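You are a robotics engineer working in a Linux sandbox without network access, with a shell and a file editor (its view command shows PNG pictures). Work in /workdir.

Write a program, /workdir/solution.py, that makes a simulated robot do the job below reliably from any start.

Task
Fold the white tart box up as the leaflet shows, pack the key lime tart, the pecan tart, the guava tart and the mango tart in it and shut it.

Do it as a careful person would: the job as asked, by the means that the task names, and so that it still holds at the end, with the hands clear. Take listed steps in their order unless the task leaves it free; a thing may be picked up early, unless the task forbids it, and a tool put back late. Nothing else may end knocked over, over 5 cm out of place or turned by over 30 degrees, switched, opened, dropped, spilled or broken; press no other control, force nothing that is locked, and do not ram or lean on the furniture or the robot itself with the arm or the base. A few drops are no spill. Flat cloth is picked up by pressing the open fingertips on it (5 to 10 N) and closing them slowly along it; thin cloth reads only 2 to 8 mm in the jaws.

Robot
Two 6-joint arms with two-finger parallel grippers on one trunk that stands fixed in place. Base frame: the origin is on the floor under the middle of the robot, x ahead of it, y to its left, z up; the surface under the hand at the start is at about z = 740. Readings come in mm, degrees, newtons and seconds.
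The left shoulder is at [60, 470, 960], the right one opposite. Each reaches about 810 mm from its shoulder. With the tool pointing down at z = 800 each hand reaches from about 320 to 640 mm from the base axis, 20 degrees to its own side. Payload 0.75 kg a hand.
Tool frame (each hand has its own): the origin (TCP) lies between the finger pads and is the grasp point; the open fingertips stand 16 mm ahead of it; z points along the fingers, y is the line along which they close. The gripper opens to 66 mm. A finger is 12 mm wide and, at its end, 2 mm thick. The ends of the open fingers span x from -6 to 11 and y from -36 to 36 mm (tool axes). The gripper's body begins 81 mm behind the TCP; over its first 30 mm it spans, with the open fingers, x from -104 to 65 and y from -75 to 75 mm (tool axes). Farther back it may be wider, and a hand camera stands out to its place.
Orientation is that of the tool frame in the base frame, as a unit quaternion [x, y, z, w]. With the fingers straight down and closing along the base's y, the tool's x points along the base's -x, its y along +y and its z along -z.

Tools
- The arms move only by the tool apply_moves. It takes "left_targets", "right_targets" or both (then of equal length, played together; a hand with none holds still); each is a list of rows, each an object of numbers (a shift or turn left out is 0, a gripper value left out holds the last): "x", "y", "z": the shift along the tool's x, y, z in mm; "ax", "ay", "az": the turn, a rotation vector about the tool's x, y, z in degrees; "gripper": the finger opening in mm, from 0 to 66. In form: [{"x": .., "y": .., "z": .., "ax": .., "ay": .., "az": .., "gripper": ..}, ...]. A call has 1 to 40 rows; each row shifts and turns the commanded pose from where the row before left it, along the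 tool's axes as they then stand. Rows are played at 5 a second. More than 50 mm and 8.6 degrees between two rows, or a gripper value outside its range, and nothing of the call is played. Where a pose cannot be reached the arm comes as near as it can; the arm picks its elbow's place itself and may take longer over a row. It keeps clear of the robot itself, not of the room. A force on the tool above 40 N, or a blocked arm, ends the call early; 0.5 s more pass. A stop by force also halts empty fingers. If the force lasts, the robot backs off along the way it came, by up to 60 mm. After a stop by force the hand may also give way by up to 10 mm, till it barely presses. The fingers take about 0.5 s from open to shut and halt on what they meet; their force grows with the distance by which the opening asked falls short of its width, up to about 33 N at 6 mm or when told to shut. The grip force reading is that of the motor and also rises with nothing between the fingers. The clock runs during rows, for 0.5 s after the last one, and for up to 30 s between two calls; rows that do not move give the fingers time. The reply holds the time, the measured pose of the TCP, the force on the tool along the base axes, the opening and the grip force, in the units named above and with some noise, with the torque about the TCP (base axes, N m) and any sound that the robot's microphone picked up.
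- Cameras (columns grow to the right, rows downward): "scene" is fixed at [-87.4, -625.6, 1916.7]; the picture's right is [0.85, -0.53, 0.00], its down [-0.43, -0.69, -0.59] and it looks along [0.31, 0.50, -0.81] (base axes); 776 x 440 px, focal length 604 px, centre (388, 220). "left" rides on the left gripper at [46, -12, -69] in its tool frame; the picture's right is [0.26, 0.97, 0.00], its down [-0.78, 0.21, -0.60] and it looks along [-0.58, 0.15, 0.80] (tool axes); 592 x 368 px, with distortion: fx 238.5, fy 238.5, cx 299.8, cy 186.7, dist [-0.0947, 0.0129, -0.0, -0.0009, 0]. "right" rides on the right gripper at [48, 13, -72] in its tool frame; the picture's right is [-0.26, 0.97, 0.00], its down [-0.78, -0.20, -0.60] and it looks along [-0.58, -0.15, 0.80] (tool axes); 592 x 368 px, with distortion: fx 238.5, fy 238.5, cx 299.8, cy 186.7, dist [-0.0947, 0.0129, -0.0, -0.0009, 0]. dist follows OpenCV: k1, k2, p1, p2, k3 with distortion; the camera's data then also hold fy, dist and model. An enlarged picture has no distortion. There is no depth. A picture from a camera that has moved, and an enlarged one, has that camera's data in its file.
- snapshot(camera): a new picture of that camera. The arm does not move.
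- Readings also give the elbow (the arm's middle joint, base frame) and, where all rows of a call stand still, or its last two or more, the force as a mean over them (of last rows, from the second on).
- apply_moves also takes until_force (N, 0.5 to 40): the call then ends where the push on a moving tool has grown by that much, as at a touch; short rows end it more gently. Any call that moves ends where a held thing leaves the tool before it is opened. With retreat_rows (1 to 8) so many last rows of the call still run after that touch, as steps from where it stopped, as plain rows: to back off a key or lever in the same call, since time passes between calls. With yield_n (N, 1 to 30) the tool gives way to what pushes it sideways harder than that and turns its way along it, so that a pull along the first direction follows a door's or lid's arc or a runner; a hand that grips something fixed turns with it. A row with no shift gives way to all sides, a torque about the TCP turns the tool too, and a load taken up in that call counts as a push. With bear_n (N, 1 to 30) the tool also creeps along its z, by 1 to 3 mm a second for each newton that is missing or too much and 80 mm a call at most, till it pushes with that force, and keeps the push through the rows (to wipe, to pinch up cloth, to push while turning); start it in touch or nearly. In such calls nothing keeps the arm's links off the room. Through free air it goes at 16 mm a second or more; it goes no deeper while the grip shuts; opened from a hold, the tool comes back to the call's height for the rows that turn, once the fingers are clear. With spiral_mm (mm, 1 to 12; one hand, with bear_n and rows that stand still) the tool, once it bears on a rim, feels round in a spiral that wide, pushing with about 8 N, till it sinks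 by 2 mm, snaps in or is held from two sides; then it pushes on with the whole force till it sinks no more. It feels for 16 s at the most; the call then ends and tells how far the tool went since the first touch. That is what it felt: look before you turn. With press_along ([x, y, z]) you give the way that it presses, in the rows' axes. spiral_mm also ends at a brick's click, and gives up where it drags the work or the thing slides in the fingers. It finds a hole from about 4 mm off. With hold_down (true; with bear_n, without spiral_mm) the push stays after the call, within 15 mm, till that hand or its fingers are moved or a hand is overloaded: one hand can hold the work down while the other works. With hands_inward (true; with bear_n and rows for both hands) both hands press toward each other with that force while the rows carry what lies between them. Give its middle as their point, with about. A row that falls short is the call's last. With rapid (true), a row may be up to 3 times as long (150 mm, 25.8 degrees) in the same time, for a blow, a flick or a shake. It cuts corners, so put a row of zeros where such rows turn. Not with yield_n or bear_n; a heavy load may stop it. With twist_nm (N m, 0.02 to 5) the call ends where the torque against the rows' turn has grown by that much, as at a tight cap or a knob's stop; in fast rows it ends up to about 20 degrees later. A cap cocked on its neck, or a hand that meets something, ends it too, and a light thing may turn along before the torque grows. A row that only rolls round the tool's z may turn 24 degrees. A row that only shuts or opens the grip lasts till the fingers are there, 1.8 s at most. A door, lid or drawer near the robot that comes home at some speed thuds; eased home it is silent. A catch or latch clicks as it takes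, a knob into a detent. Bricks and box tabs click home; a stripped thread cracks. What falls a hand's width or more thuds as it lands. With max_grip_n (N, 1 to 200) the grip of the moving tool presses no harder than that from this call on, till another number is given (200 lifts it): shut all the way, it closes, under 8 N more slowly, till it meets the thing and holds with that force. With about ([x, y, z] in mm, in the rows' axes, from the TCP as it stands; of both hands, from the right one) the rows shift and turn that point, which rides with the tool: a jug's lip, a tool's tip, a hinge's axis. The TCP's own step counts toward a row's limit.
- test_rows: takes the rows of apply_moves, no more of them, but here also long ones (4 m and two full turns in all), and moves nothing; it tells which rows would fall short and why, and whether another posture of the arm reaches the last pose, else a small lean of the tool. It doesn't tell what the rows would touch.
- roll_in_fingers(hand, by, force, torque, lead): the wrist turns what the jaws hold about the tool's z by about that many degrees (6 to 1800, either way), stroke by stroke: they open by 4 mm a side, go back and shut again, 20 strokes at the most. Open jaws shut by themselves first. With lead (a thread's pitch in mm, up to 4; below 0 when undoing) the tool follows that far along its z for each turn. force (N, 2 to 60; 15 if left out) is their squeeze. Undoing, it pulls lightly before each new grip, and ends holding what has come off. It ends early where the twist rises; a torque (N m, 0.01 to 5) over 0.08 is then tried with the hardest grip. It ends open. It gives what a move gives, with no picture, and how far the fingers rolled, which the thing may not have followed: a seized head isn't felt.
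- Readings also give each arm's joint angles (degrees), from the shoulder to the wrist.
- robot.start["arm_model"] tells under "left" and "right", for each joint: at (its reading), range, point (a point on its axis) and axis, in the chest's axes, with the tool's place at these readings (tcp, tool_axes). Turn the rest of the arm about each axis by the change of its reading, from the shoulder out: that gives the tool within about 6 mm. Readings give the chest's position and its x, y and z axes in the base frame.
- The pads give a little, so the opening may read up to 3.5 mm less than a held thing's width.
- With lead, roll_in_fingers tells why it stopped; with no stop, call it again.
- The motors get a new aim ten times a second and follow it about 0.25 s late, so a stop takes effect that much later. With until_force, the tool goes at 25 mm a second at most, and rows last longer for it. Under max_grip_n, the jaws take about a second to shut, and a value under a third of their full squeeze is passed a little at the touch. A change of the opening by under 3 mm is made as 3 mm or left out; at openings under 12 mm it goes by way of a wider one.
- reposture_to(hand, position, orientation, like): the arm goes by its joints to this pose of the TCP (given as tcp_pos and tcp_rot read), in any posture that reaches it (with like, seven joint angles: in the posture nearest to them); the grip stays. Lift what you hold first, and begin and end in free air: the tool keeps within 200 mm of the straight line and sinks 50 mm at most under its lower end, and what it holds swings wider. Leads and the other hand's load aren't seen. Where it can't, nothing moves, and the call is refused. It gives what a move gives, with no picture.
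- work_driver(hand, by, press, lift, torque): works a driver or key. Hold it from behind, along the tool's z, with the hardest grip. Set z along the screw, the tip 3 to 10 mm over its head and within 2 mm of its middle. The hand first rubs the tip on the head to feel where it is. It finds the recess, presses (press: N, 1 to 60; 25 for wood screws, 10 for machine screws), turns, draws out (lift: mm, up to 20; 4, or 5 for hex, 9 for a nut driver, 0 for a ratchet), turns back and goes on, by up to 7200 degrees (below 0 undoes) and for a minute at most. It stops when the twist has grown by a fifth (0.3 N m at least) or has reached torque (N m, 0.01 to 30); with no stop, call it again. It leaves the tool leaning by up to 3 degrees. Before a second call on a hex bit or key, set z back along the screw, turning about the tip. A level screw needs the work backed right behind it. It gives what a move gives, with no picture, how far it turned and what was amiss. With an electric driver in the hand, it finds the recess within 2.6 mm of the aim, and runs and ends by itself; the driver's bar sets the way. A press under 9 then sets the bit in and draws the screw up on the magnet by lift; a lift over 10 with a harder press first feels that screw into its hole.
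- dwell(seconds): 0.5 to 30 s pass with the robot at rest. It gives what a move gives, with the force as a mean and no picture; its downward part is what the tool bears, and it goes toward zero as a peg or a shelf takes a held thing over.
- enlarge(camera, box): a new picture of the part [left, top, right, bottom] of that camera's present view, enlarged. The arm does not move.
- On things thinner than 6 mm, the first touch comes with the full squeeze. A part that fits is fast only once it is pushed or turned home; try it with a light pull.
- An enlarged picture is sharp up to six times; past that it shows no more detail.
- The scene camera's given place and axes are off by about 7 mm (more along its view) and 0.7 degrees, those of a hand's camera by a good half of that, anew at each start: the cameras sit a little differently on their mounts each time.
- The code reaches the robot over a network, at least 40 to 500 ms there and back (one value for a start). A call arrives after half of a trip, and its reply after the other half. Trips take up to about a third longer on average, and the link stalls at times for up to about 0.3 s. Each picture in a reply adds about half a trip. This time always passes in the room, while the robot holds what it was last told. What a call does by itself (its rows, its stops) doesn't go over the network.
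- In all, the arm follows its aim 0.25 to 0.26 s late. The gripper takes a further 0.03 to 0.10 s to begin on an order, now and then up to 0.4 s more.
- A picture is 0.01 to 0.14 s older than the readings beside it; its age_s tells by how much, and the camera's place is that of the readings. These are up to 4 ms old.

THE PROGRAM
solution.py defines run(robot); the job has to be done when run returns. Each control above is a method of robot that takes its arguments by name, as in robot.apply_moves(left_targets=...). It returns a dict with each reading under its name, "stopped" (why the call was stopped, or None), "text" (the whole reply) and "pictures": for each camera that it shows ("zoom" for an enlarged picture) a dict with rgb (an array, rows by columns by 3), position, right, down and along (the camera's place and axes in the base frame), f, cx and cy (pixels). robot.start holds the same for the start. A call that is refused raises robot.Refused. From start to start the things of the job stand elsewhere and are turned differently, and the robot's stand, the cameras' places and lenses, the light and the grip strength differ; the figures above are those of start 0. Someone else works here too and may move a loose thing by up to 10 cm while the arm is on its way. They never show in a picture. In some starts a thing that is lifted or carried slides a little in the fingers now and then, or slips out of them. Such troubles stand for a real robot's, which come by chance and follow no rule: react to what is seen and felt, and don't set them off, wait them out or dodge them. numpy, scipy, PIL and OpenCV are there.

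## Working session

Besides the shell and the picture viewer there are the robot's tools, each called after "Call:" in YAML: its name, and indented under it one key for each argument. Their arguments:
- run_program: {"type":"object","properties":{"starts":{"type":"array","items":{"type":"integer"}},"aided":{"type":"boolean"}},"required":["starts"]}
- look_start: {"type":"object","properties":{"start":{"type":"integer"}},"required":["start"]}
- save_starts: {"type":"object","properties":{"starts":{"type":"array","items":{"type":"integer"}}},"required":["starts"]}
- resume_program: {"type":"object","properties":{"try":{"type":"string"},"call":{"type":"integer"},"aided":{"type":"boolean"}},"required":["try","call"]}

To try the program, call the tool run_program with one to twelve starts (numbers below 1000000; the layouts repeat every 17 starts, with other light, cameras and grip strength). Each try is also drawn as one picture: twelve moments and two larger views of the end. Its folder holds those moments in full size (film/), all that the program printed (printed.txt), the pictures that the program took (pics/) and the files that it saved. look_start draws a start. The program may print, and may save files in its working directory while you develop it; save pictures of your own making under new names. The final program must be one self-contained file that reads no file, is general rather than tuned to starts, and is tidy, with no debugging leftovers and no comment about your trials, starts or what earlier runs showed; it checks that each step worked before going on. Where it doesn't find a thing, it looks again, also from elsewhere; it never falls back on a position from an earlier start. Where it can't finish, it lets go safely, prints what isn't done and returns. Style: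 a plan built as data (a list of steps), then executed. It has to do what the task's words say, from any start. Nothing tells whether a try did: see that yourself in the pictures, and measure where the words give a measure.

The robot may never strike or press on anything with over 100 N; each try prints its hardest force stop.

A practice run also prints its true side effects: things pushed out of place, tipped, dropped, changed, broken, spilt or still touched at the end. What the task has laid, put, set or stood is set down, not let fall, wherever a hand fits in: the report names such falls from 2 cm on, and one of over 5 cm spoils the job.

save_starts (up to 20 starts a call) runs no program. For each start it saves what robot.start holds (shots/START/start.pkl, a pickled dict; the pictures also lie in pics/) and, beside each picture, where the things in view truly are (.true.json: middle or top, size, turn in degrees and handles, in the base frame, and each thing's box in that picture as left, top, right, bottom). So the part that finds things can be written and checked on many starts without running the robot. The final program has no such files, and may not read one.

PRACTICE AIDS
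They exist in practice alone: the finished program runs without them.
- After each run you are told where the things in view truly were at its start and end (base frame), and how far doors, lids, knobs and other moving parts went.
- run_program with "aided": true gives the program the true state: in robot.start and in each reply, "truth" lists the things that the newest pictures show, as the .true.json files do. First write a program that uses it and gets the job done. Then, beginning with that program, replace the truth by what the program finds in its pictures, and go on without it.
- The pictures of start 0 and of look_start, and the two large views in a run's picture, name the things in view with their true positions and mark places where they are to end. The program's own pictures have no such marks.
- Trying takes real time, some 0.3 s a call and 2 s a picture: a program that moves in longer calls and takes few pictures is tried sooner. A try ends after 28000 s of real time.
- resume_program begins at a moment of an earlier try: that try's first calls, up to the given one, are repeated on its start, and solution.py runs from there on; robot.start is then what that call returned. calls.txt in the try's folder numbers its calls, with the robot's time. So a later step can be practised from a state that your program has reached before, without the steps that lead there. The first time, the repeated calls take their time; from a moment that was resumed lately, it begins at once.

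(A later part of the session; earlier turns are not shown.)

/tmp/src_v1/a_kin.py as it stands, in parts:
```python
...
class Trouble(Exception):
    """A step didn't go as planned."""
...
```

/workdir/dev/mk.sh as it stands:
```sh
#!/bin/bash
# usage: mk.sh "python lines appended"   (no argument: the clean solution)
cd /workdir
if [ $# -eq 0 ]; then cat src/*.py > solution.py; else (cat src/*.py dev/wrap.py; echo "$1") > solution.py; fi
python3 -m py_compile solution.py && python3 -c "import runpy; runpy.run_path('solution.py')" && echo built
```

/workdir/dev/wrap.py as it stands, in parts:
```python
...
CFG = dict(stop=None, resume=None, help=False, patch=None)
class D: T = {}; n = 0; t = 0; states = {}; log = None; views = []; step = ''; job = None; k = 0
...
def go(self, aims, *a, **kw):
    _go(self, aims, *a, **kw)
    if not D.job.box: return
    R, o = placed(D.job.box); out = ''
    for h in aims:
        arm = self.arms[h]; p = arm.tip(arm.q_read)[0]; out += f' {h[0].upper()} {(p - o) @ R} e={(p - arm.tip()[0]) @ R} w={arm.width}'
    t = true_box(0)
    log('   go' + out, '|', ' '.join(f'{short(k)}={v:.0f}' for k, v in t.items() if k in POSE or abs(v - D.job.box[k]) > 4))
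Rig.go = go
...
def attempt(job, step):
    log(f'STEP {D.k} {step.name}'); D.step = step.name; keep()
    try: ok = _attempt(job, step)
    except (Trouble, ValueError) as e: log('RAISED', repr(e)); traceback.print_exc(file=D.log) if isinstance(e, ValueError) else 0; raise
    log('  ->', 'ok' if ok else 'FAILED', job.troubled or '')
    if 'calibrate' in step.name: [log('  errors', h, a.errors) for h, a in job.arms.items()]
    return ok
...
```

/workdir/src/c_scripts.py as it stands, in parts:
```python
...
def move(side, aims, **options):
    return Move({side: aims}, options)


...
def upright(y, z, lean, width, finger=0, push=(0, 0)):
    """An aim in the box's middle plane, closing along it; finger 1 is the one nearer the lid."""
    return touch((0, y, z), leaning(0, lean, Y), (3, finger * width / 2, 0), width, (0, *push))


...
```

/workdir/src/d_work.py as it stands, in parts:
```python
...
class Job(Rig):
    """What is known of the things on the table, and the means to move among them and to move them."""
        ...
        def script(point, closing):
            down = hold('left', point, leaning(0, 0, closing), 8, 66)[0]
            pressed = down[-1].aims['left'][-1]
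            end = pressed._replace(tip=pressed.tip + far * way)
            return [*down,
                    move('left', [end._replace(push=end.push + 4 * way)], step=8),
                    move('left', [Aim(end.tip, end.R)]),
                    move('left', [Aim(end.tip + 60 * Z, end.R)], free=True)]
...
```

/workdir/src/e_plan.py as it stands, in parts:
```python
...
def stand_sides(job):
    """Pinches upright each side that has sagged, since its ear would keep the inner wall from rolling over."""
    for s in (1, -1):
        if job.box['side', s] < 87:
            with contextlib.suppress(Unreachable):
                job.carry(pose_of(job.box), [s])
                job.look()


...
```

```bash
cd /workdir; cut -c1-200 runs/088_start7002/log.txt | tail -22
```

```text
#314 t=835    go L [ 3.9 26.2 13.3] e=[ 0.9  1.2 -1.7] w=0.0 | rim=31 inner=71 x=317 y=74 yaw=-6
#315 t=838    go L [ 3.4 25.3  2.5] e=[ 0.4  0.3 -1.5] w=0.0 | rim=31 inner=71 x=317 y=74 yaw=-6
#316 t=840    go R [   3.7 -148.   110.6] e=[0.7 2.5 3.5] w=66.1 | rim=31 inner=71 x=317 y=74 yaw=-6
#317 t=842    go R [   1.7 -100.3   54.2] e=[-1.3  0.2  2.1] w=66.1 | rim=31 inner=71 x=317 y=74 yaw=-6
#318 t=844    go R [  3.5 -67.9  52.8] e=[ 0.5 -1.2 -3.9] w=44.5 | front=88 rim=31 inner=71 x=317 y=74 yaw=-6
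#319 t=848 TEXT ['stopped in row 11 (right hand): the held thing left the tool; the commanded pose is now the measured one']
#320 t=850    go L [ 3.9 24.9  2.5] e=[ 0.9 -0.1 -1.5] w=0.0 | front=89 inner=111 x=317 y=74 yaw=-6
#321 t=852 TEXT ['stopped in row 1 (right hand): the held thing left the tool; the commanded pose is now the measured one']
#322 t=854    go L [ 4.7 23.7  2.7] e=[ 1.7 -1.3 -1.3] w=0.0 | front=89 inner=115 x=316 y=74 yaw=-6
#323 t=855    go R [  1.9 -73.8  28.7] e=[-1.1 -0.5 -3.7] w=18.5 | front=89 inner=115 x=316 y=74 yaw=-6
#323 t=855    go R [  1.9 -73.8  28.7] e=[-1.1 -0.5 -3.7] w=18.5 | front=89 inner=115 x=316 y=74 yaw=-6
#323 t=855    go R [  1.9 -73.8  28.7] e=[-1.1 -0.5 -3.7] w=18.5 | front=89 inner=115 x=316 y=74 yaw=-6
#324 t=858    go L [  1.5  68.4 110. ] e=[-1.5 -1.6 -5. ] w=0.0 | front=89 inner=115 x=316 y=75 yaw=-6
#325 t=862    go R [   1.6 -147.4   14.1] e=[-1.4 -3.1 -4. ] w=33.6 | front=88 rim=42 inner=108 x=307 y=-3 yaw=-7
#326 t=865    go R [   0.7 -153.6   11.5] e=[-2.3 -3.6 -6.5] w=22.7 | front=90 rim=29 inner=130 x=306 y=-7 yaw=-6
#327 t=868    go R [   0.  -155.8    2.5] e=[-3.  -5.8 -0.5] w=21.8 | front=90 rim=28 inner=132 x=304 y=-9 yaw=-6
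#328 t=871    go R [   1.  -153.1   82.3] e=[-2.  -3.1 -2.7] w=31.1 | front=88 rim=34 inner=114 x=306 y=-11 yaw=-6
#329 t=874    go R [  36.8 -134.2  142.1] e=[-0.4  1.9 -1.8] w=66.1 | front=52 rim=30 inner=78 x=305 y=-11 yaw=-6
#330 t=876    go L [ 11.4  99.1 168.4] e=[-0.1 -0.5 -2.8] w=65.5 | front=52 rim=30 inner=78 x=305 y=-11 yaw=-6
#332 t=876   fit(44) 0.83/293 x=308.2 y=-12.4 yaw=-5.7 front=54.6 ['59/0.68'] err front=+2.7 rim=+17.3 inner=-31.1 x=+3.0 y=-1.0 yaw=-0.1 2.0s
#332 t=876   -> FAILED 
#332 t=876 END 16
```

```bash
cd /workdir; cat > /tmp/exp1.py <<'E'
CFG.update(stop=16,resume=('083_start7002',291),adopt={('side',-1):88,'x':325,'y':85,'rim':82,'inner':98,'front':90})
def achieve(job, step): return attempt(job, step) or True
def stand_sides(job): pass
_rf = roll_front
def roll_front(box):
    s = _rf(box); k = [i for i, p in enumerate(s) if isinstance(p, Travel) and p.side == 'right'][0]
    rim = [move('right', [upright(y, z, 42, 44, -1, push)], step=2) for y, z, push in
           ((-84, 50, (8, 0)), (-84, 54, (12, 0)), (-83, 57, (14, -2)), (-82, 59, (14, -6)), (-80, 59, (12, -12)), (-78, 58, (10, -16)), (-76, 57, (6, -16)), (-78, 59, (0, 0)), (-86, 58, (0, 0)), (-85, 42, (0, 0)))]
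    return s[:k + 3] + rim + s[k + 3:]
E
dev/mk.sh "$(cat /tmp/exp1.py)"; sed -i "s/if k in POSE or abs(v - D.job.box\[k\]) > 4))/if k in POSE or abs(v - D.job.box[k]) > 4 or k in CFG.get('show', ())))/" dev/wrap.py; dev/mk.sh "$(cat /tmp/exp1.py); 
CFG['show']=('rim','inner','front')"
```

```text
built
built
```

Call:
resume_program:
  try: "081_start7002"
  call: 315
  aided: true

```text
start 7002: the program ran to its end; ended at 861 s after 34 calls; force stops 0; side effects: tb sheet was pushed out of place; picture: runs/089_start7002/film.png
truly, at the start (base frame, mm): white tart box middle [333.0, 292.0, 741.0], turned -155.0 degrees; key lime tart middle [408.0, -203.0, 754.0], turned 126.0 degrees; white tart box inside top [333.0, 290.0, 743.0], turned -155.0 degrees; pecan tart middle [360.0, -136.0, 754.0], turned 151.0 degrees; guava tart middle [342.0, -251.0, 754.0], turned 176.0 degrees; mango tart middle [294.0, -184.0, 754.0], turned -159.0 degrees; small baking tin middle [351.0, -193.0, 744.0], turned 126.0 degrees; white tart box right back ear middle [270.0, 145.0, 741.0], turned to 0.0 degrees (shut 90.0, open 0.0); white tart box right lid wing middle [325.0, 52.0, 741.0], turned to 0.0 degrees (shut 90.0, open 0.0); white tart box back wall middle [378.0, 194.0, 741.0], turned to -0.0 degrees (shut 90.0, open 0.0); white tart box lid middle [421.0, 100.0, 741.0], turned to 0.0 degrees (shut 90.0, open 0.0); white tart box lid flap middle [462.0, 11.0, 741.0], turned to 0.0 degrees (shut 90.0, open 0.0); white tart box right side middle [225.0, 243.0, 741.0], turned to 0.0 degrees (shut 90.0, open 0.0); white tart box left lid wing middle [520.0, 142.0, 741.0], turned to 0.0 degrees (shut 90.0, open 0.0); white tart box left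 back ear middle [485.0, 244.0, 741.0], turned to 0.0 degrees (shut 90.0, open 0.0); white tart box left side middle [440.0, 341.0, 741.0], turned to 0.0 degrees (shut 90.0, open 0.0)
truly, at the end (base frame, mm): white tart box middle [313.0, 59.0, 741.0], turned -6.0 degrees; white tart box inside top [313.0, 61.0, 743.0], turned -6.0 degrees; guava tart middle [441.0, -342.0, 754.0], turned 146.0 degrees; mango tart middle [420.0, -275.0, 754.0], turned 169.0 degrees; white tart box inner wall middle [299.0, -71.0, 785.0], turned to 62.0 degrees (shut 90.0, open 0.0); white tart box wall top middle [299.0, -75.0, 758.0], turned to 28.3 degrees (shut 90.0, open 0.0); white tart box right back ear middle [383.0, 131.0, 768.0], turned to 88.3 degrees (shut 90.0, open 0.0); white tart box right front ear middle [366.0, -28.0, 768.0], turned to 84.6 degrees (shut 90.0, open 0.0); white tart box right side middle [404.0, 50.0, 768.0], turned to 90.7 degrees (shut 90.0, open 0.0); white tart box front wall middle [302.0, -47.0, 749.0], turned to 15.4 degrees (shut 90.0, open 0.0); white tart box left back ear middle [260.0, 144.0, 768.0], turned to 88.8 degrees (shut 90.0, open 0.0); white tart box back wall middle [324.0, 167.0, 741.0], turned to -0.0 degrees (shut 90.0, open 0.0); white tart box left side middle [222.0, 69.0, 768.0], turned to 90.5 degrees (shut 90.0, open 0.0); white tart box left front ear middle [243.0, -12.0, 768.0], turned to 89.8 degrees (shut 90.0, open 0.0); white tart box lid middle [335.0, 269.0, 741.0], turned to -0.0 degrees (shut 90.0, open 0.0); small baking tin middle [482.0, -297.0, 744.0], turned 92.0 degrees
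truly, parts that move: white tart box right back ear turns from 90 (shut) to 0 (open) degrees: 0 at the start, 0 to 88.5 on the way, 88.3 at the end; white tart box right lid wing turns from 90 (shut) to 0 (open) degrees: 0 at the start, 0 to 0.3 on the way, 0.3 at the end; white tart box back wall turns from 90 (shut) to 0 (open) degrees: -0 at the start, -0.8 to -0 on the way, -0 at the end; white tart box lid turns from 90 (shut) to 0 (open) degrees: 0 at the start, -0.1 to 0 on the way, -0 at the end; white tart box lid flap turns from 90 (shut) to 0 (open) degrees: 0 at the start, 0 to 0 on the way, 0 at the end; white tart box right side turns from 90 (shut) to 0 (open) degrees: 0 at the start, 0 to 91.1 on the way, 90.7 at the end; white tart box left lid wing turns from 90 (shut) to 0 (open) degrees: 0 at the start, 0 to 0 on the way, 0 at the end; white tart box left back ear turns from 90 (shut) to 0 (open) degrees: 0 at the start, 0 to 89.1 on the way, 88.8 at the end
ended at step 16, call 325, 860s, real 85s, cpu 5s, 152 MB
```

```bash
cd /workdir; cut -c1-200 runs/089_start7002/log.txt | grep -v "go L" | tail -32
```

```text
#292 t=800    go R [  43.6 -135.4  145.1] e=[ 1.1 -0.9  1.1] w=66.1 | front=52 rim=31 inner=71 x=317 y=72 yaw=-6
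#296 t=802   fit(44) 0.89/292 x=320.4 y=70.5 yaw=-6.3 front=54.2 ['80/0.85'] err rim=+17.8 inner=-20.3 side-=-3.2 x=+3.3 y=-1.2 yaw=+0.0 1.7s
#296 t=802 STEP 15 roll the inner wall over
#298 t=807   refine box left 0.95/57 [319.4  70.6  -6.7] moved [-1.1  0.1 -0.4] err rim=+17.8 inner=-20.3 side-=-3.2 x=+2.2 y=-1.1 yaw=-0.4
#301 t=814    go R [   6.4 -146.6  122.4] e=[ 3.4  3.8 15.4] w=66.1 | front=52 rim=31 inner=71 x=317 y=71 yaw=-6
#302 t=815    go R [   1.8 -152.   108.2] e=[-1.2 -1.5  1.1] w=66.1 | front=52 rim=31 inner=71 x=317 y=71 yaw=-6
#303 t=816    go R [   2.3 -150.7  107.1] e=[-0.7 -0.2  0.1] w=66.1 | front=52 rim=31 inner=71 x=317 y=71 yaw=-6
#304 t=817    go R [   6.2 -102.1   49.4] e=[ 3.2 -1.6 -2.7] w=66.1 | front=52 rim=31 inner=71 x=317 y=71 yaw=-6
#305 t=820    go R [  5.1 -67.4  58.5] e=[ 2.1 -0.7  1.8] w=44.5 | front=89 rim=31 inner=71 x=317 y=71 yaw=-6
#306 t=822    go R [  0.6 -66.1  65.1] e=[-2.4  1.6  0.3] w=45.1 | front=90 rim=31 inner=71 x=317 y=71 yaw=-6
#307 t=823    go R [ -1.9 -63.2  75. ] e=[-4.9  4.4  6.3] w=44.5 | front=90 rim=31 inner=71 x=317 y=71 yaw=-6
#308 t=825    go R [ -4.3 -55.6  82.3] e=[-7.3 11.1 10.6] w=44.5 | front=61 rim=31 inner=71 x=317 y=71 yaw=-6
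#309 t=826    go R [ -6.5 -55.2  82.1] e=[-9.5 10.4  8.4] w=44.2 | front=60 rim=31 inner=72 x=317 y=71 yaw=-6
#310 t=827    go R [ -6.9 -56.1  71.1] e=[-9.9  7.6 -2.7] w=42.8 | front=56 rim=36 inner=85 side-=90 x=317 y=71 yaw=-6
#311 t=828    go R [ -6.8 -56.2  70.6] e=[-9.8  5.5 -2.2] w=42.3 | front=56 rim=36 inner=85 side-=90 x=317 y=71 yaw=-6
#312 t=830    go R [ -6.9 -55.9  70.1] e=[-9.9  3.8 -1.7] w=42.0 | front=56 rim=36 inner=85 side-=90 x=317 y=71 yaw=-6
#313 t=832    go R [  0.8 -60.9  75.6] e=[-2.2  0.7  1.8] w=44.2 | front=53 rim=35 inner=80 side-=90 x=317 y=71 yaw=-6
#314 t=833    go R [  2.7 -67.   75.4] e=[-0.3  2.6  2.7] w=44.2 | front=48 rim=35 inner=80 side-=90 x=317 y=71 yaw=-6
#315 t=836    go R [  4.7 -62.7  70.4] e=[ 1.7  5.9 13.7] w=43.4 | front=49 rim=36 inner=87 ear+-=118 side-=90 ear--=119 x=317 y=71 yaw=-6
#316 t=839    go R [  5.4 -62.3  57.9] e=[ 2.4 11.  25.5] w=20.7 | front=54 rim=36 inner=86 ear+-=136 side-=91 ear--=137 x=317 y=71 yaw=-6
#318 t=846    go R [   3.7 -143.8   17.2] e=[ 0.7  0.5 -0.9] w=35.0 | front=23 rim=30 inner=70 side-=90 x=318 y=53 yaw=-8
#319 t=849    go R [   3.2 -149.8   16.4] e=[ 0.2  0.2 -1.6] w=4.2 | front=15 rim=37 inner=47 side-=90 x=314 y=58 yaw=-6
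#320 t=852    go R [   1.8 -154.3    3.3] e=[-1.2 -4.3  0.3] w=4.5 | front=0 rim=36 inner=63 side-=90 x=312 y=56 yaw=-6
#321 t=854    go R [   3.5 -147.2   86.6] e=[0.5 2.8 1.6] w=30.5 | front=15 rim=28 inner=62 side-=90 x=313 y=61 yaw=-6
#322 t=858    go R [  38.  -136.3  144.1] e=[ 1.  -0.1  0.1] w=66.1 | front=15 rim=28 inner=62 side-=90 x=313 y=61 yaw=-6
#325 t=860   fit(44) 0.87/304 x=316.3 y=59.0 yaw=-6.0 front=16.0 ['93/0.98'] err rim=+16.0 inner=-15.8 side-=-2.7 x=+3.4 y=-1.9 yaw=-0.0 2.0s
#325 t=860   -> FAILED 
#325 t=860 END 16
```

```bash
cd /workdir; cat > /tmp/exp2.py <<'E'
CFG.update(stop=18,resume=('083_start7002',291),adopt={('side',-1):80},show=('rim','inner','front'))
_play = Job.play
def play(self, script):
    if D.step.startswith('roll') and len(script) > 10 and not CFG.get('done'):
        CFG['done'] = True; _play(self, script[:8]); raise Trouble('injected')
    _play(self, script)
Job.play = play
E
dev/mk.sh "$(cat /tmp/exp2.py)"
```

```text
built
```

Call:
resume_program:
  try: "081_start7002"
  call: 298
  aided: true

```text
start 7002: the program ran to its end; ended at 945 s after 96 calls; force stops 0; side effects: tb sheet was pushed out of place; picture: runs/090_start7002/film.png
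truly, at the start (base frame, mm): white tart box middle [333.0, 292.0, 741.0], turned -155.0 degrees; key lime tart middle [408.0, -203.0, 754.0], turned 126.0 degrees; white tart box inside top [333.0, 290.0, 743.0], turned -155.0 degrees; pecan tart middle [360.0, -136.0, 754.0], turned 151.0 degrees; guava tart middle [342.0, -251.0, 754.0], turned 176.0 degrees; mango tart middle [294.0, -184.0, 754.0], turned -159.0 degrees; small baking tin middle [351.0, -193.0, 744.0], turned 126.0 degrees; white tart box right back ear middle [270.0, 145.0, 741.0], turned to 0.0 degrees (shut 90.0, open 0.0); white tart box right lid wing middle [325.0, 52.0, 741.0], turned to 0.0 degrees (shut 90.0, open 0.0); white tart box back wall middle [378.0, 194.0, 741.0], turned to -0.0 degrees (shut 90.0, open 0.0); white tart box lid middle [421.0, 100.0, 741.0], turned to 0.0 degrees (shut 90.0, open 0.0); white tart box lid flap middle [462.0, 11.0, 741.0], turned to 0.0 degrees (shut 90.0, open 0.0); white tart box right side middle [225.0, 243.0, 741.0], turned to 0.0 degrees (shut 90.0, open 0.0); white tart box left lid wing middle [520.0, 142.0, 741.0], turned to 0.0 degrees (shut 90.0, open 0.0); white tart box left back ear middle [485.0, 244.0, 741.0], turned to 0.0 degrees (shut 90.0, open 0.0); white tart box left side middle [440.0, 341.0, 741.0], turned to 0.0 degrees (shut 90.0, open 0.0)
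truly, at the end (base frame, mm): white tart box middle [320.0, 81.0, 742.0], turned -7.0 degrees; white tart box inside top [320.0, 82.0, 743.0], turned -7.0 degrees; guava tart middle [441.0, -342.0, 754.0], turned 146.0 degrees; mango tart middle [420.0, -275.0, 754.0], turned 169.0 degrees; white tart box wall top middle [311.0, 3.0, 794.0], turned to 91.1 degrees (shut 90.0, open 0.0); white tart box front wall middle [310.0, -1.0, 768.0], turned to 89.5 degrees (shut 90.0, open 0.0); white tart box inner wall middle [311.0, 7.0, 768.0], turned to 88.1 degrees (shut 90.0, open 0.0); white tart box right back ear middle [391.0, 151.0, 768.0], turned to 88.8 degrees (shut 90.0, open 0.0); white tart box left back ear middle [268.0, 166.0, 768.0], turned to 89.3 degrees (shut 90.0, open 0.0); white tart box left front ear middle [249.0, 10.0, 768.0], turned to 89.6 degrees (shut 90.0, open 0.0); white tart box back wall middle [333.0, 188.0, 742.0], turned to -0.1 degrees (shut 90.0, open 0.0); white tart box right side middle [411.0, 70.0, 768.0], turned to 90.0 degrees (shut 90.0, open 0.0); white tart box left side middle [229.0, 92.0, 768.0], turned to 90.0 degrees (shut 90.0, open 0.0); white tart box lid middle [345.0, 290.0, 742.0], turned to 0.1 degrees (shut 90.0, open 0.0); white tart box right lid wing middle [452.0, 281.0, 742.0], turned to 0.2 degrees (shut 90.0, open 0.0); white tart box left lid wing middle [239.0, 307.0, 742.0], turned to 0.2 degrees (shut 90.0, open 0.0)
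truly, parts that move: white tart box right back ear turns from 90 (shut) to 0 (open) degrees: 0 at the start, 0 to 89.2 on the way, 88.8 at the end; white tart box right lid wing turns from 90 (shut) to 0 (open) degrees: 0 at the start, 0 to 0.2 on the way, 0.2 at the end; white tart box back wall turns from 90 (shut) to 0 (open) degrees: -0 at the start, -0.1 to 0.5 on the way, -0.1 at the end; white tart box lid turns from 90 (shut) to 0 (open) degrees: 0 at the start, 0 to 0.1 on the way, 0.1 at the end; white tart box lid flap turns from 90 (shut) to 0 (open) degrees: 0 at the start, -0.1 to 0 on the way, -0.1 at the end; white tart box right side turns from 90 (shut) to 0 (open) degrees: 0 at the start, 0 to 90 on the way, 90 at the end; white tart box left lid wing turns from 90 (shut) to 0 (open) degrees: 0 at the start, 0 to 0.2 on the way, 0.2 at the end; white tart box left back ear turns from 90 (shut) to 0 (open) degrees: 0 at the start, 0 to 89.6 on the way, 89.3 at the end
roll the inner wall over: injected
ended at step 18, call 387, 944s, real 219s, cpu 10s, 151 MB
```

```bash
cd /workdir; cut -c1-170 runs/090_start7002/log.txt | grep -v "go L" | sed -n '12,70p'
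```

```text
#321 t=804    go R [  40.8 -121.4  150.8] e=[-0.1  1.7 -2.6] w=66.1 | front=47 rim=1 inner=1 side-=90 x=331 y=157 yaw=-7
#324 t=806   fit(44) 0.93/361 x=334.3 y=155.9 yaw=-7.4 [] err side-=-3.3 x=+3.5 y=-0.8 yaw=+0.1 0.5s
#326 t=811   refine box left 0.88/42 [333.3 155.9  -7.6] moved [-0.9  0.  -0.2] err side-=-3.3 x=+2.6 y=-0.8 yaw=-0.1
#329 t=820    go R [   2.3 -203.9   58.6] e=[-0.7 -1.4  2.7] w=66.1 | front=47 rim=1 inner=1 x=331 y=157 yaw=-7
#330 t=820    go R [   3.1 -190.6   41.1] e=[ 0.1 -1.1  1.1] w=66.1 | front=47 rim=1 inner=1 x=331 y=157 yaw=-7
#331 t=824    go R [  2.  -94.3  80.1] e=[-1.   0.8 -1.4] w=26.6 | front=89 rim=3 inner=2 x=331 y=156 yaw=-8
#332 t=830 TEXT ['stopped in row 20 (right hand): the held thing left the tool; the commanded pose is now the measured one']
#334 t=833    go R [  3.5 -66.7  28.9] e=[0.5 2.1 5.2] w=34.4 | front=90 rim=98 inner=31 x=331 y=156 yaw=-8
#334 t=833    go R [  3.5 -66.7  28.9] e=[0.5 2.1 5.2] w=34.4 | front=90 rim=98 inner=31 x=331 y=156 yaw=-8
#338 t=841    go R [  2.9 -66.8  26.9] e=[-0.1  2.1  3.2] w=33.9 | front=90 rim=98 inner=35 x=331 y=157 yaw=-8
#339 t=842    go R [  2.6 -66.7  25.9] e=[-0.4  2.1  2.2] w=50.4 | front=88 rim=96 inner=29 x=331 y=157 yaw=-8
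#340 t=845    go R [  2.8 -88.7  86.2] e=[-0.2 -2.1 -5.2] w=50.1 | front=52 rim=58 inner=18 x=331 y=155 yaw=-7
#341 t=850    go R [  39.6 -135.1  141.9] e=[-0.1  0.3 -2.1] w=66.1 | front=52 rim=58 inner=18 x=331 y=155 yaw=-7
#344 t=852   fit(44) 0.81/270 x=334.4 y=154.6 yaw=-7.3 front=53.7 ['56/0.59'] err rim=-15.1 inner=+25.3 side-=-3.8 x=+3.7 y=-0.6 yaw=+0.0 2.0s
#344 t=852   -> FAILED injected
#344 t=852 STEP 15 roll the inner wall over
#344 t=852 CARRY [334.4 154.6  -7.3] -> [334.4 154.6  -7.3]
#345 t=861    go R [  62.6 -533.   297. ] e=[-1.  -2.2 -3. ] w=66.1 | inner=18 x=331 y=155 yaw=-7
#347 t=864   refine box left 0.74/81 [333.  157.1  -7.3] moved [-1.4  2.6 -0. ] err rim=-15.1 inner=+25.3 side-=-3.8 x=+2.3 y=+1.9 yaw=-0.0
#355 t=878    go R [  45.6 -123.8  153.8] e=[ 4.5 -0.7  0.5] w=66.1 | front=52 rim=58 inner=18 x=330 y=155 yaw=-7
#358 t=880   fit(44) 0.85/314 x=333.9 y=153.0 yaw=-7.2 [] err front=+2.7 rim=-16.0 inner=+24.9 side-=-3.6 x=+3.9 y=-1.7 yaw=+0.2 0.6s
#360 t=885   refine box left 0.54/19 [332.5 154.1  -7.3] moved [-1.4  1.  -0. ] err front=+2.7 rim=-16.0 inner=+24.9 side-=-3.6 x=+2.5 y=-0.6 yaw=+0.2
#363 t=892    go R [   5.8 -149.5  107.3] e=[2.8 0.9 0.2] w=66.1 | front=52 rim=58 inner=18 x=330 y=154 yaw=-7
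#364 t=893    go R [   3.6 -103.5   54.3] e=[ 0.6 -3.1  2.2] w=66.1 | front=52 rim=69 inner=19 x=330 y=154 yaw=-7
#365 t=896    go R [  5.  -66.6  54.3] e=[ 2.   0.1 -2.5] w=44.5 | front=89 rim=58 inner=18 x=330 y=154 yaw=-7
#366 t=900    go R [  3.7 -71.5  37.5] e=[0.7 1.8 5.1] w=22.1 | front=90 rim=98 inner=37 side-=90 x=330 y=155 yaw=-7
#368 t=906    go R [   2.  -143.2   10.7] e=[-1.   1.  -7.3] w=33.6 | front=90 rim=98 inner=58 side-=90 x=321 y=82 yaw=-7
#369 t=909    go R [   2.3 -149.5   12. ] e=[-0.7  0.5 -6. ] w=8.4 | front=90 rim=71 inner=109 side-=90 x=321 y=84 yaw=-7
#370 t=912 TEXT ['heard: click, click']
#370 t=912    go R [   1.8 -151.     2. ] e=[-1.2 -1.  -1. ] w=9.0 | front=90 rim=81 inner=100 side-=90 x=320 y=83 yaw=-7
#371 t=915    go R [   2.2 -149.7   81.7] e=[-0.8  0.3 -3.3] w=30.0 | front=90 rim=81 inner=98 side-=90 x=320 y=83 yaw=-7
#372 t=918    go R [  39.2 -134.7  142.3] e=[-0.1  0.8 -1.6] w=65.8 | front=90 rim=81 inner=98 x=320 y=83 yaw=-7
#375 t=920   fit(44) 0.90/274 x=324.7 y=83.7 yaw=-6.7 front=89.5 ['65/0.96'] err side-=-4.2 x=+4.5 y=+1.0 yaw=+0.2 0.5s
#375 t=920   -> ok 
#375 t=920 STEP 16 click the tabs in
#375 t=920   -> ok 
#375 t=920 STEP 17 press the front wall home
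#377 t=928    go R [  0.4 -75.8 105.3] e=[ 0.4 -0.8  0.3] w=65.8 | front=90 rim=81 inner=98 side-=90 x=320 y=83 yaw=-7
#378 t=928   refine box right 0.85/160 [324.9  83.9  -7. ] moved [ 0.1  0.3 -0.2] err side-=-4.2 x=+4.7 y=+1.3 yaw=+0.0
#379 t=930    go R [  0.8 -74.7  80.5] e=[0.8 0.3 0.5] w=65.8 | front=90 rim=81 inner=98 side-=90 x=320 y=83 yaw=-7
#380 t=932    go R [  0.9 -74.3  56.5] e=[ 0.9  0.7 -0.5] w=65.8 | front=90 rim=81 inner=98 side-=90 x=320 y=83 yaw=-7
#381 t=934    go R [  1.1 -74.3  55.2] e=[ 1.1  0.7 -1.8] w=65.5 | front=90 rim=91 inner=88 side-=90 x=320 y=83 yaw=-7
#383 t=940    go R [  1.2 -73.2  89.3] e=[ 1.2  1.8 -0.7] w=65.8 | front=90 rim=91 inner=88 side-=90 x=320 y=83 yaw=-7
#384 t=942    go R [  34.9 -114.9  163.3] e=[ 0.7 -0.3  2.7] w=65.8 | front=90 rim=91 inner=88 side-=90 x=320 y=83 yaw=-7
#387 t=944   fit(44) 0.94/304 x=324.3 y=83.2 yaw=-6.8 front=89.4 ['59/0.95'] err side-=-4.3 x=+4.1 y=+0.6 yaw=+0.1 0.6s
#387 t=944   -> ok 
#387 t=944 END 18
```

```bash
cd /workdir; sed -i "s/if job.box\['side', s\] < 87:/if job.box['side', s] < 88:/" src/e_plan.py; cat dev/check.py; cat runs/081_start*/printed.txt | cut -c1-200
```

```text
# python3 dev/check.py 080 : last look into the box and the end, for each run
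import sys,glob,cv2,numpy as np,json,os
tiles=[]
for run in sorted(sum((glob.glob(f'/workdir/runs/{a}*') for a in sys.argv[1:]),[])):
    pics=sorted(glob.glob(run+'/pics/*_right.png'))
    def score(f):
        im=cv2.imread(f).astype(int); b,g,r=im[...,0],im[...,1],im[...,2]
        return ((g-b>50)&(r-g>25)).sum()
    def above(f):
        p=json.load(open(f[:-3]+'json'))['position']; return 940<p[2]<1010 and -90<p[1]<40
    f=next(f for f in pics[::-1] if above(f) and score(f)>500)
    a=cv2.resize(cv2.imread(f)[:300,90:500],(273,200))
    e=cv2.resize(cv2.imread(run+'/film.png')[400:590,960:1280],(320,200))
    t=np.hstack([a,e]); cv2.putText(t,run[-3:]+' '+os.path.basename(f)[:3],(3,14),0,.5,(0,255,255),2); tiles.append(t)
tiles+=[tiles[0]*0]*(-len(tiles)%3)
cv2.imwrite('/tmp/a.png',np.vstack([np.hstack(tiles[i:i+3]) for i in range(0,len(tiles),3)]))
measure the leaflet: the leaflet is not where it seemed to be
measure the leaflet: the leaflet is not where it seemed to be
measure the leaflet: the leaflet is not where it seemed to be
measure the leaflet: the leaflet is not where it seemed to be
measure the leaflet: the leaflet is not where it seemed to be
Not done: measure the leaflet; move the tin out of the way; fold, pack and shut the box
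The box is folded, packed and shut.
pack the pecan tart: the tart seems to have moved
The box is folded, packed and shut.
The box is folded, packed and shut.
The box is folded, packed and shut.
pack the key lime tart: the tart seems to have moved
The box is folded, packed and shut.
The box is folded, packed and shut.
roll the inner wall over: stopped in row 20 (left hand): the force on the tool passed its limit at 41 N (the readings are from after the stop); the commanded pose is now the measured one
The box is folded, packed and shut.
roll the inner wall over: no hold to carry the box by
roll the inner wall over: no hold to carry the box by
put the tin back: the box is in the way
put the tin back: the box is in the way
put the tin back: the box is in the way
put the tin back: the box is in the way
put the tin back: the box is in the way
Not done: roll the inner wall over; click the tabs in; press the front wall home; raise the back wall; fold a wing in; fold a wing in; crease a wing; crease a wing; fold the flap in; pack the key lime
The box is folded, packed and shut.
```

```bash
cd /workdir; python3 dev/check.py 081_start2003 081_start31 081_start4005 081_start9001
```

```text
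(no output)
```

View /tmp/a.png

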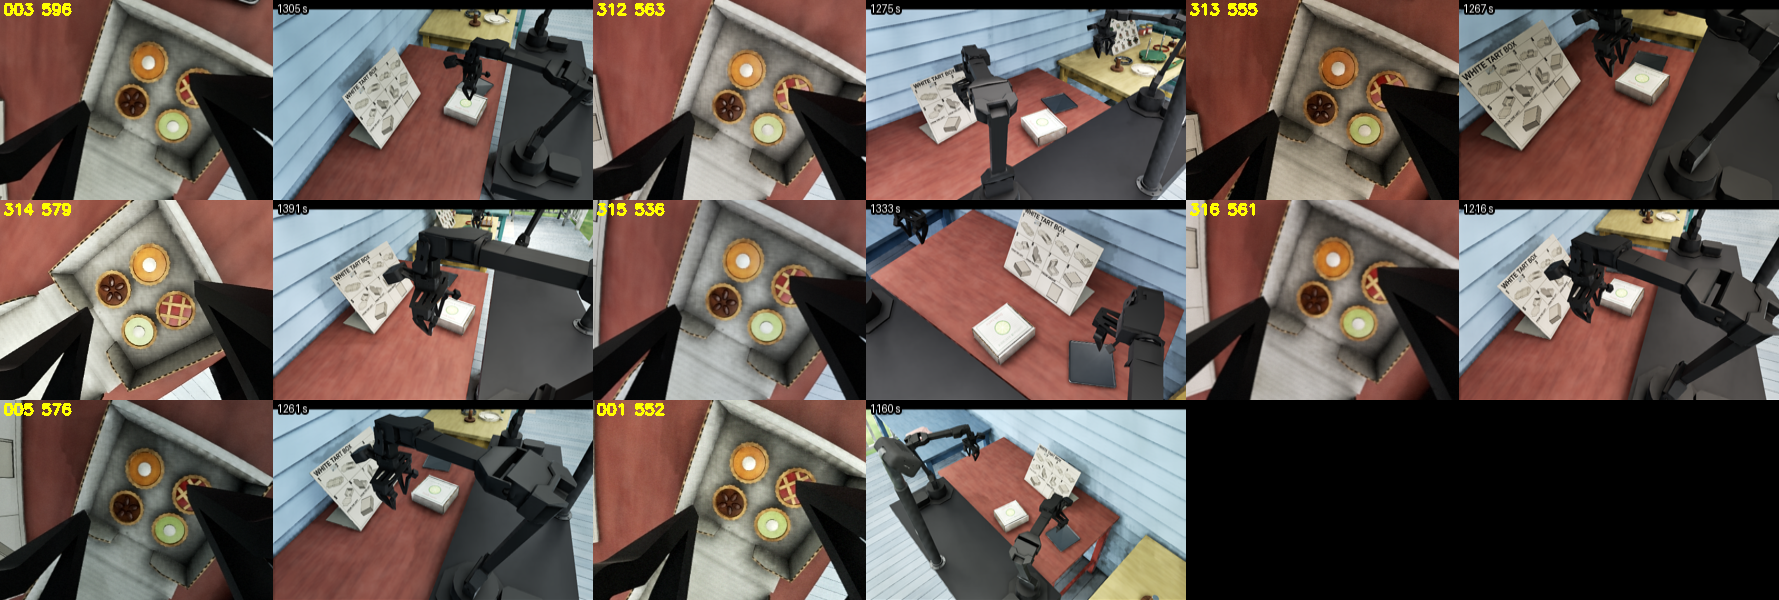

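```bash
cd /workdir; awk 'length>120{print FILENAME": "FNR}' src/*.py; dev/mk.sh "CFG.update()"
```

```text
built
```

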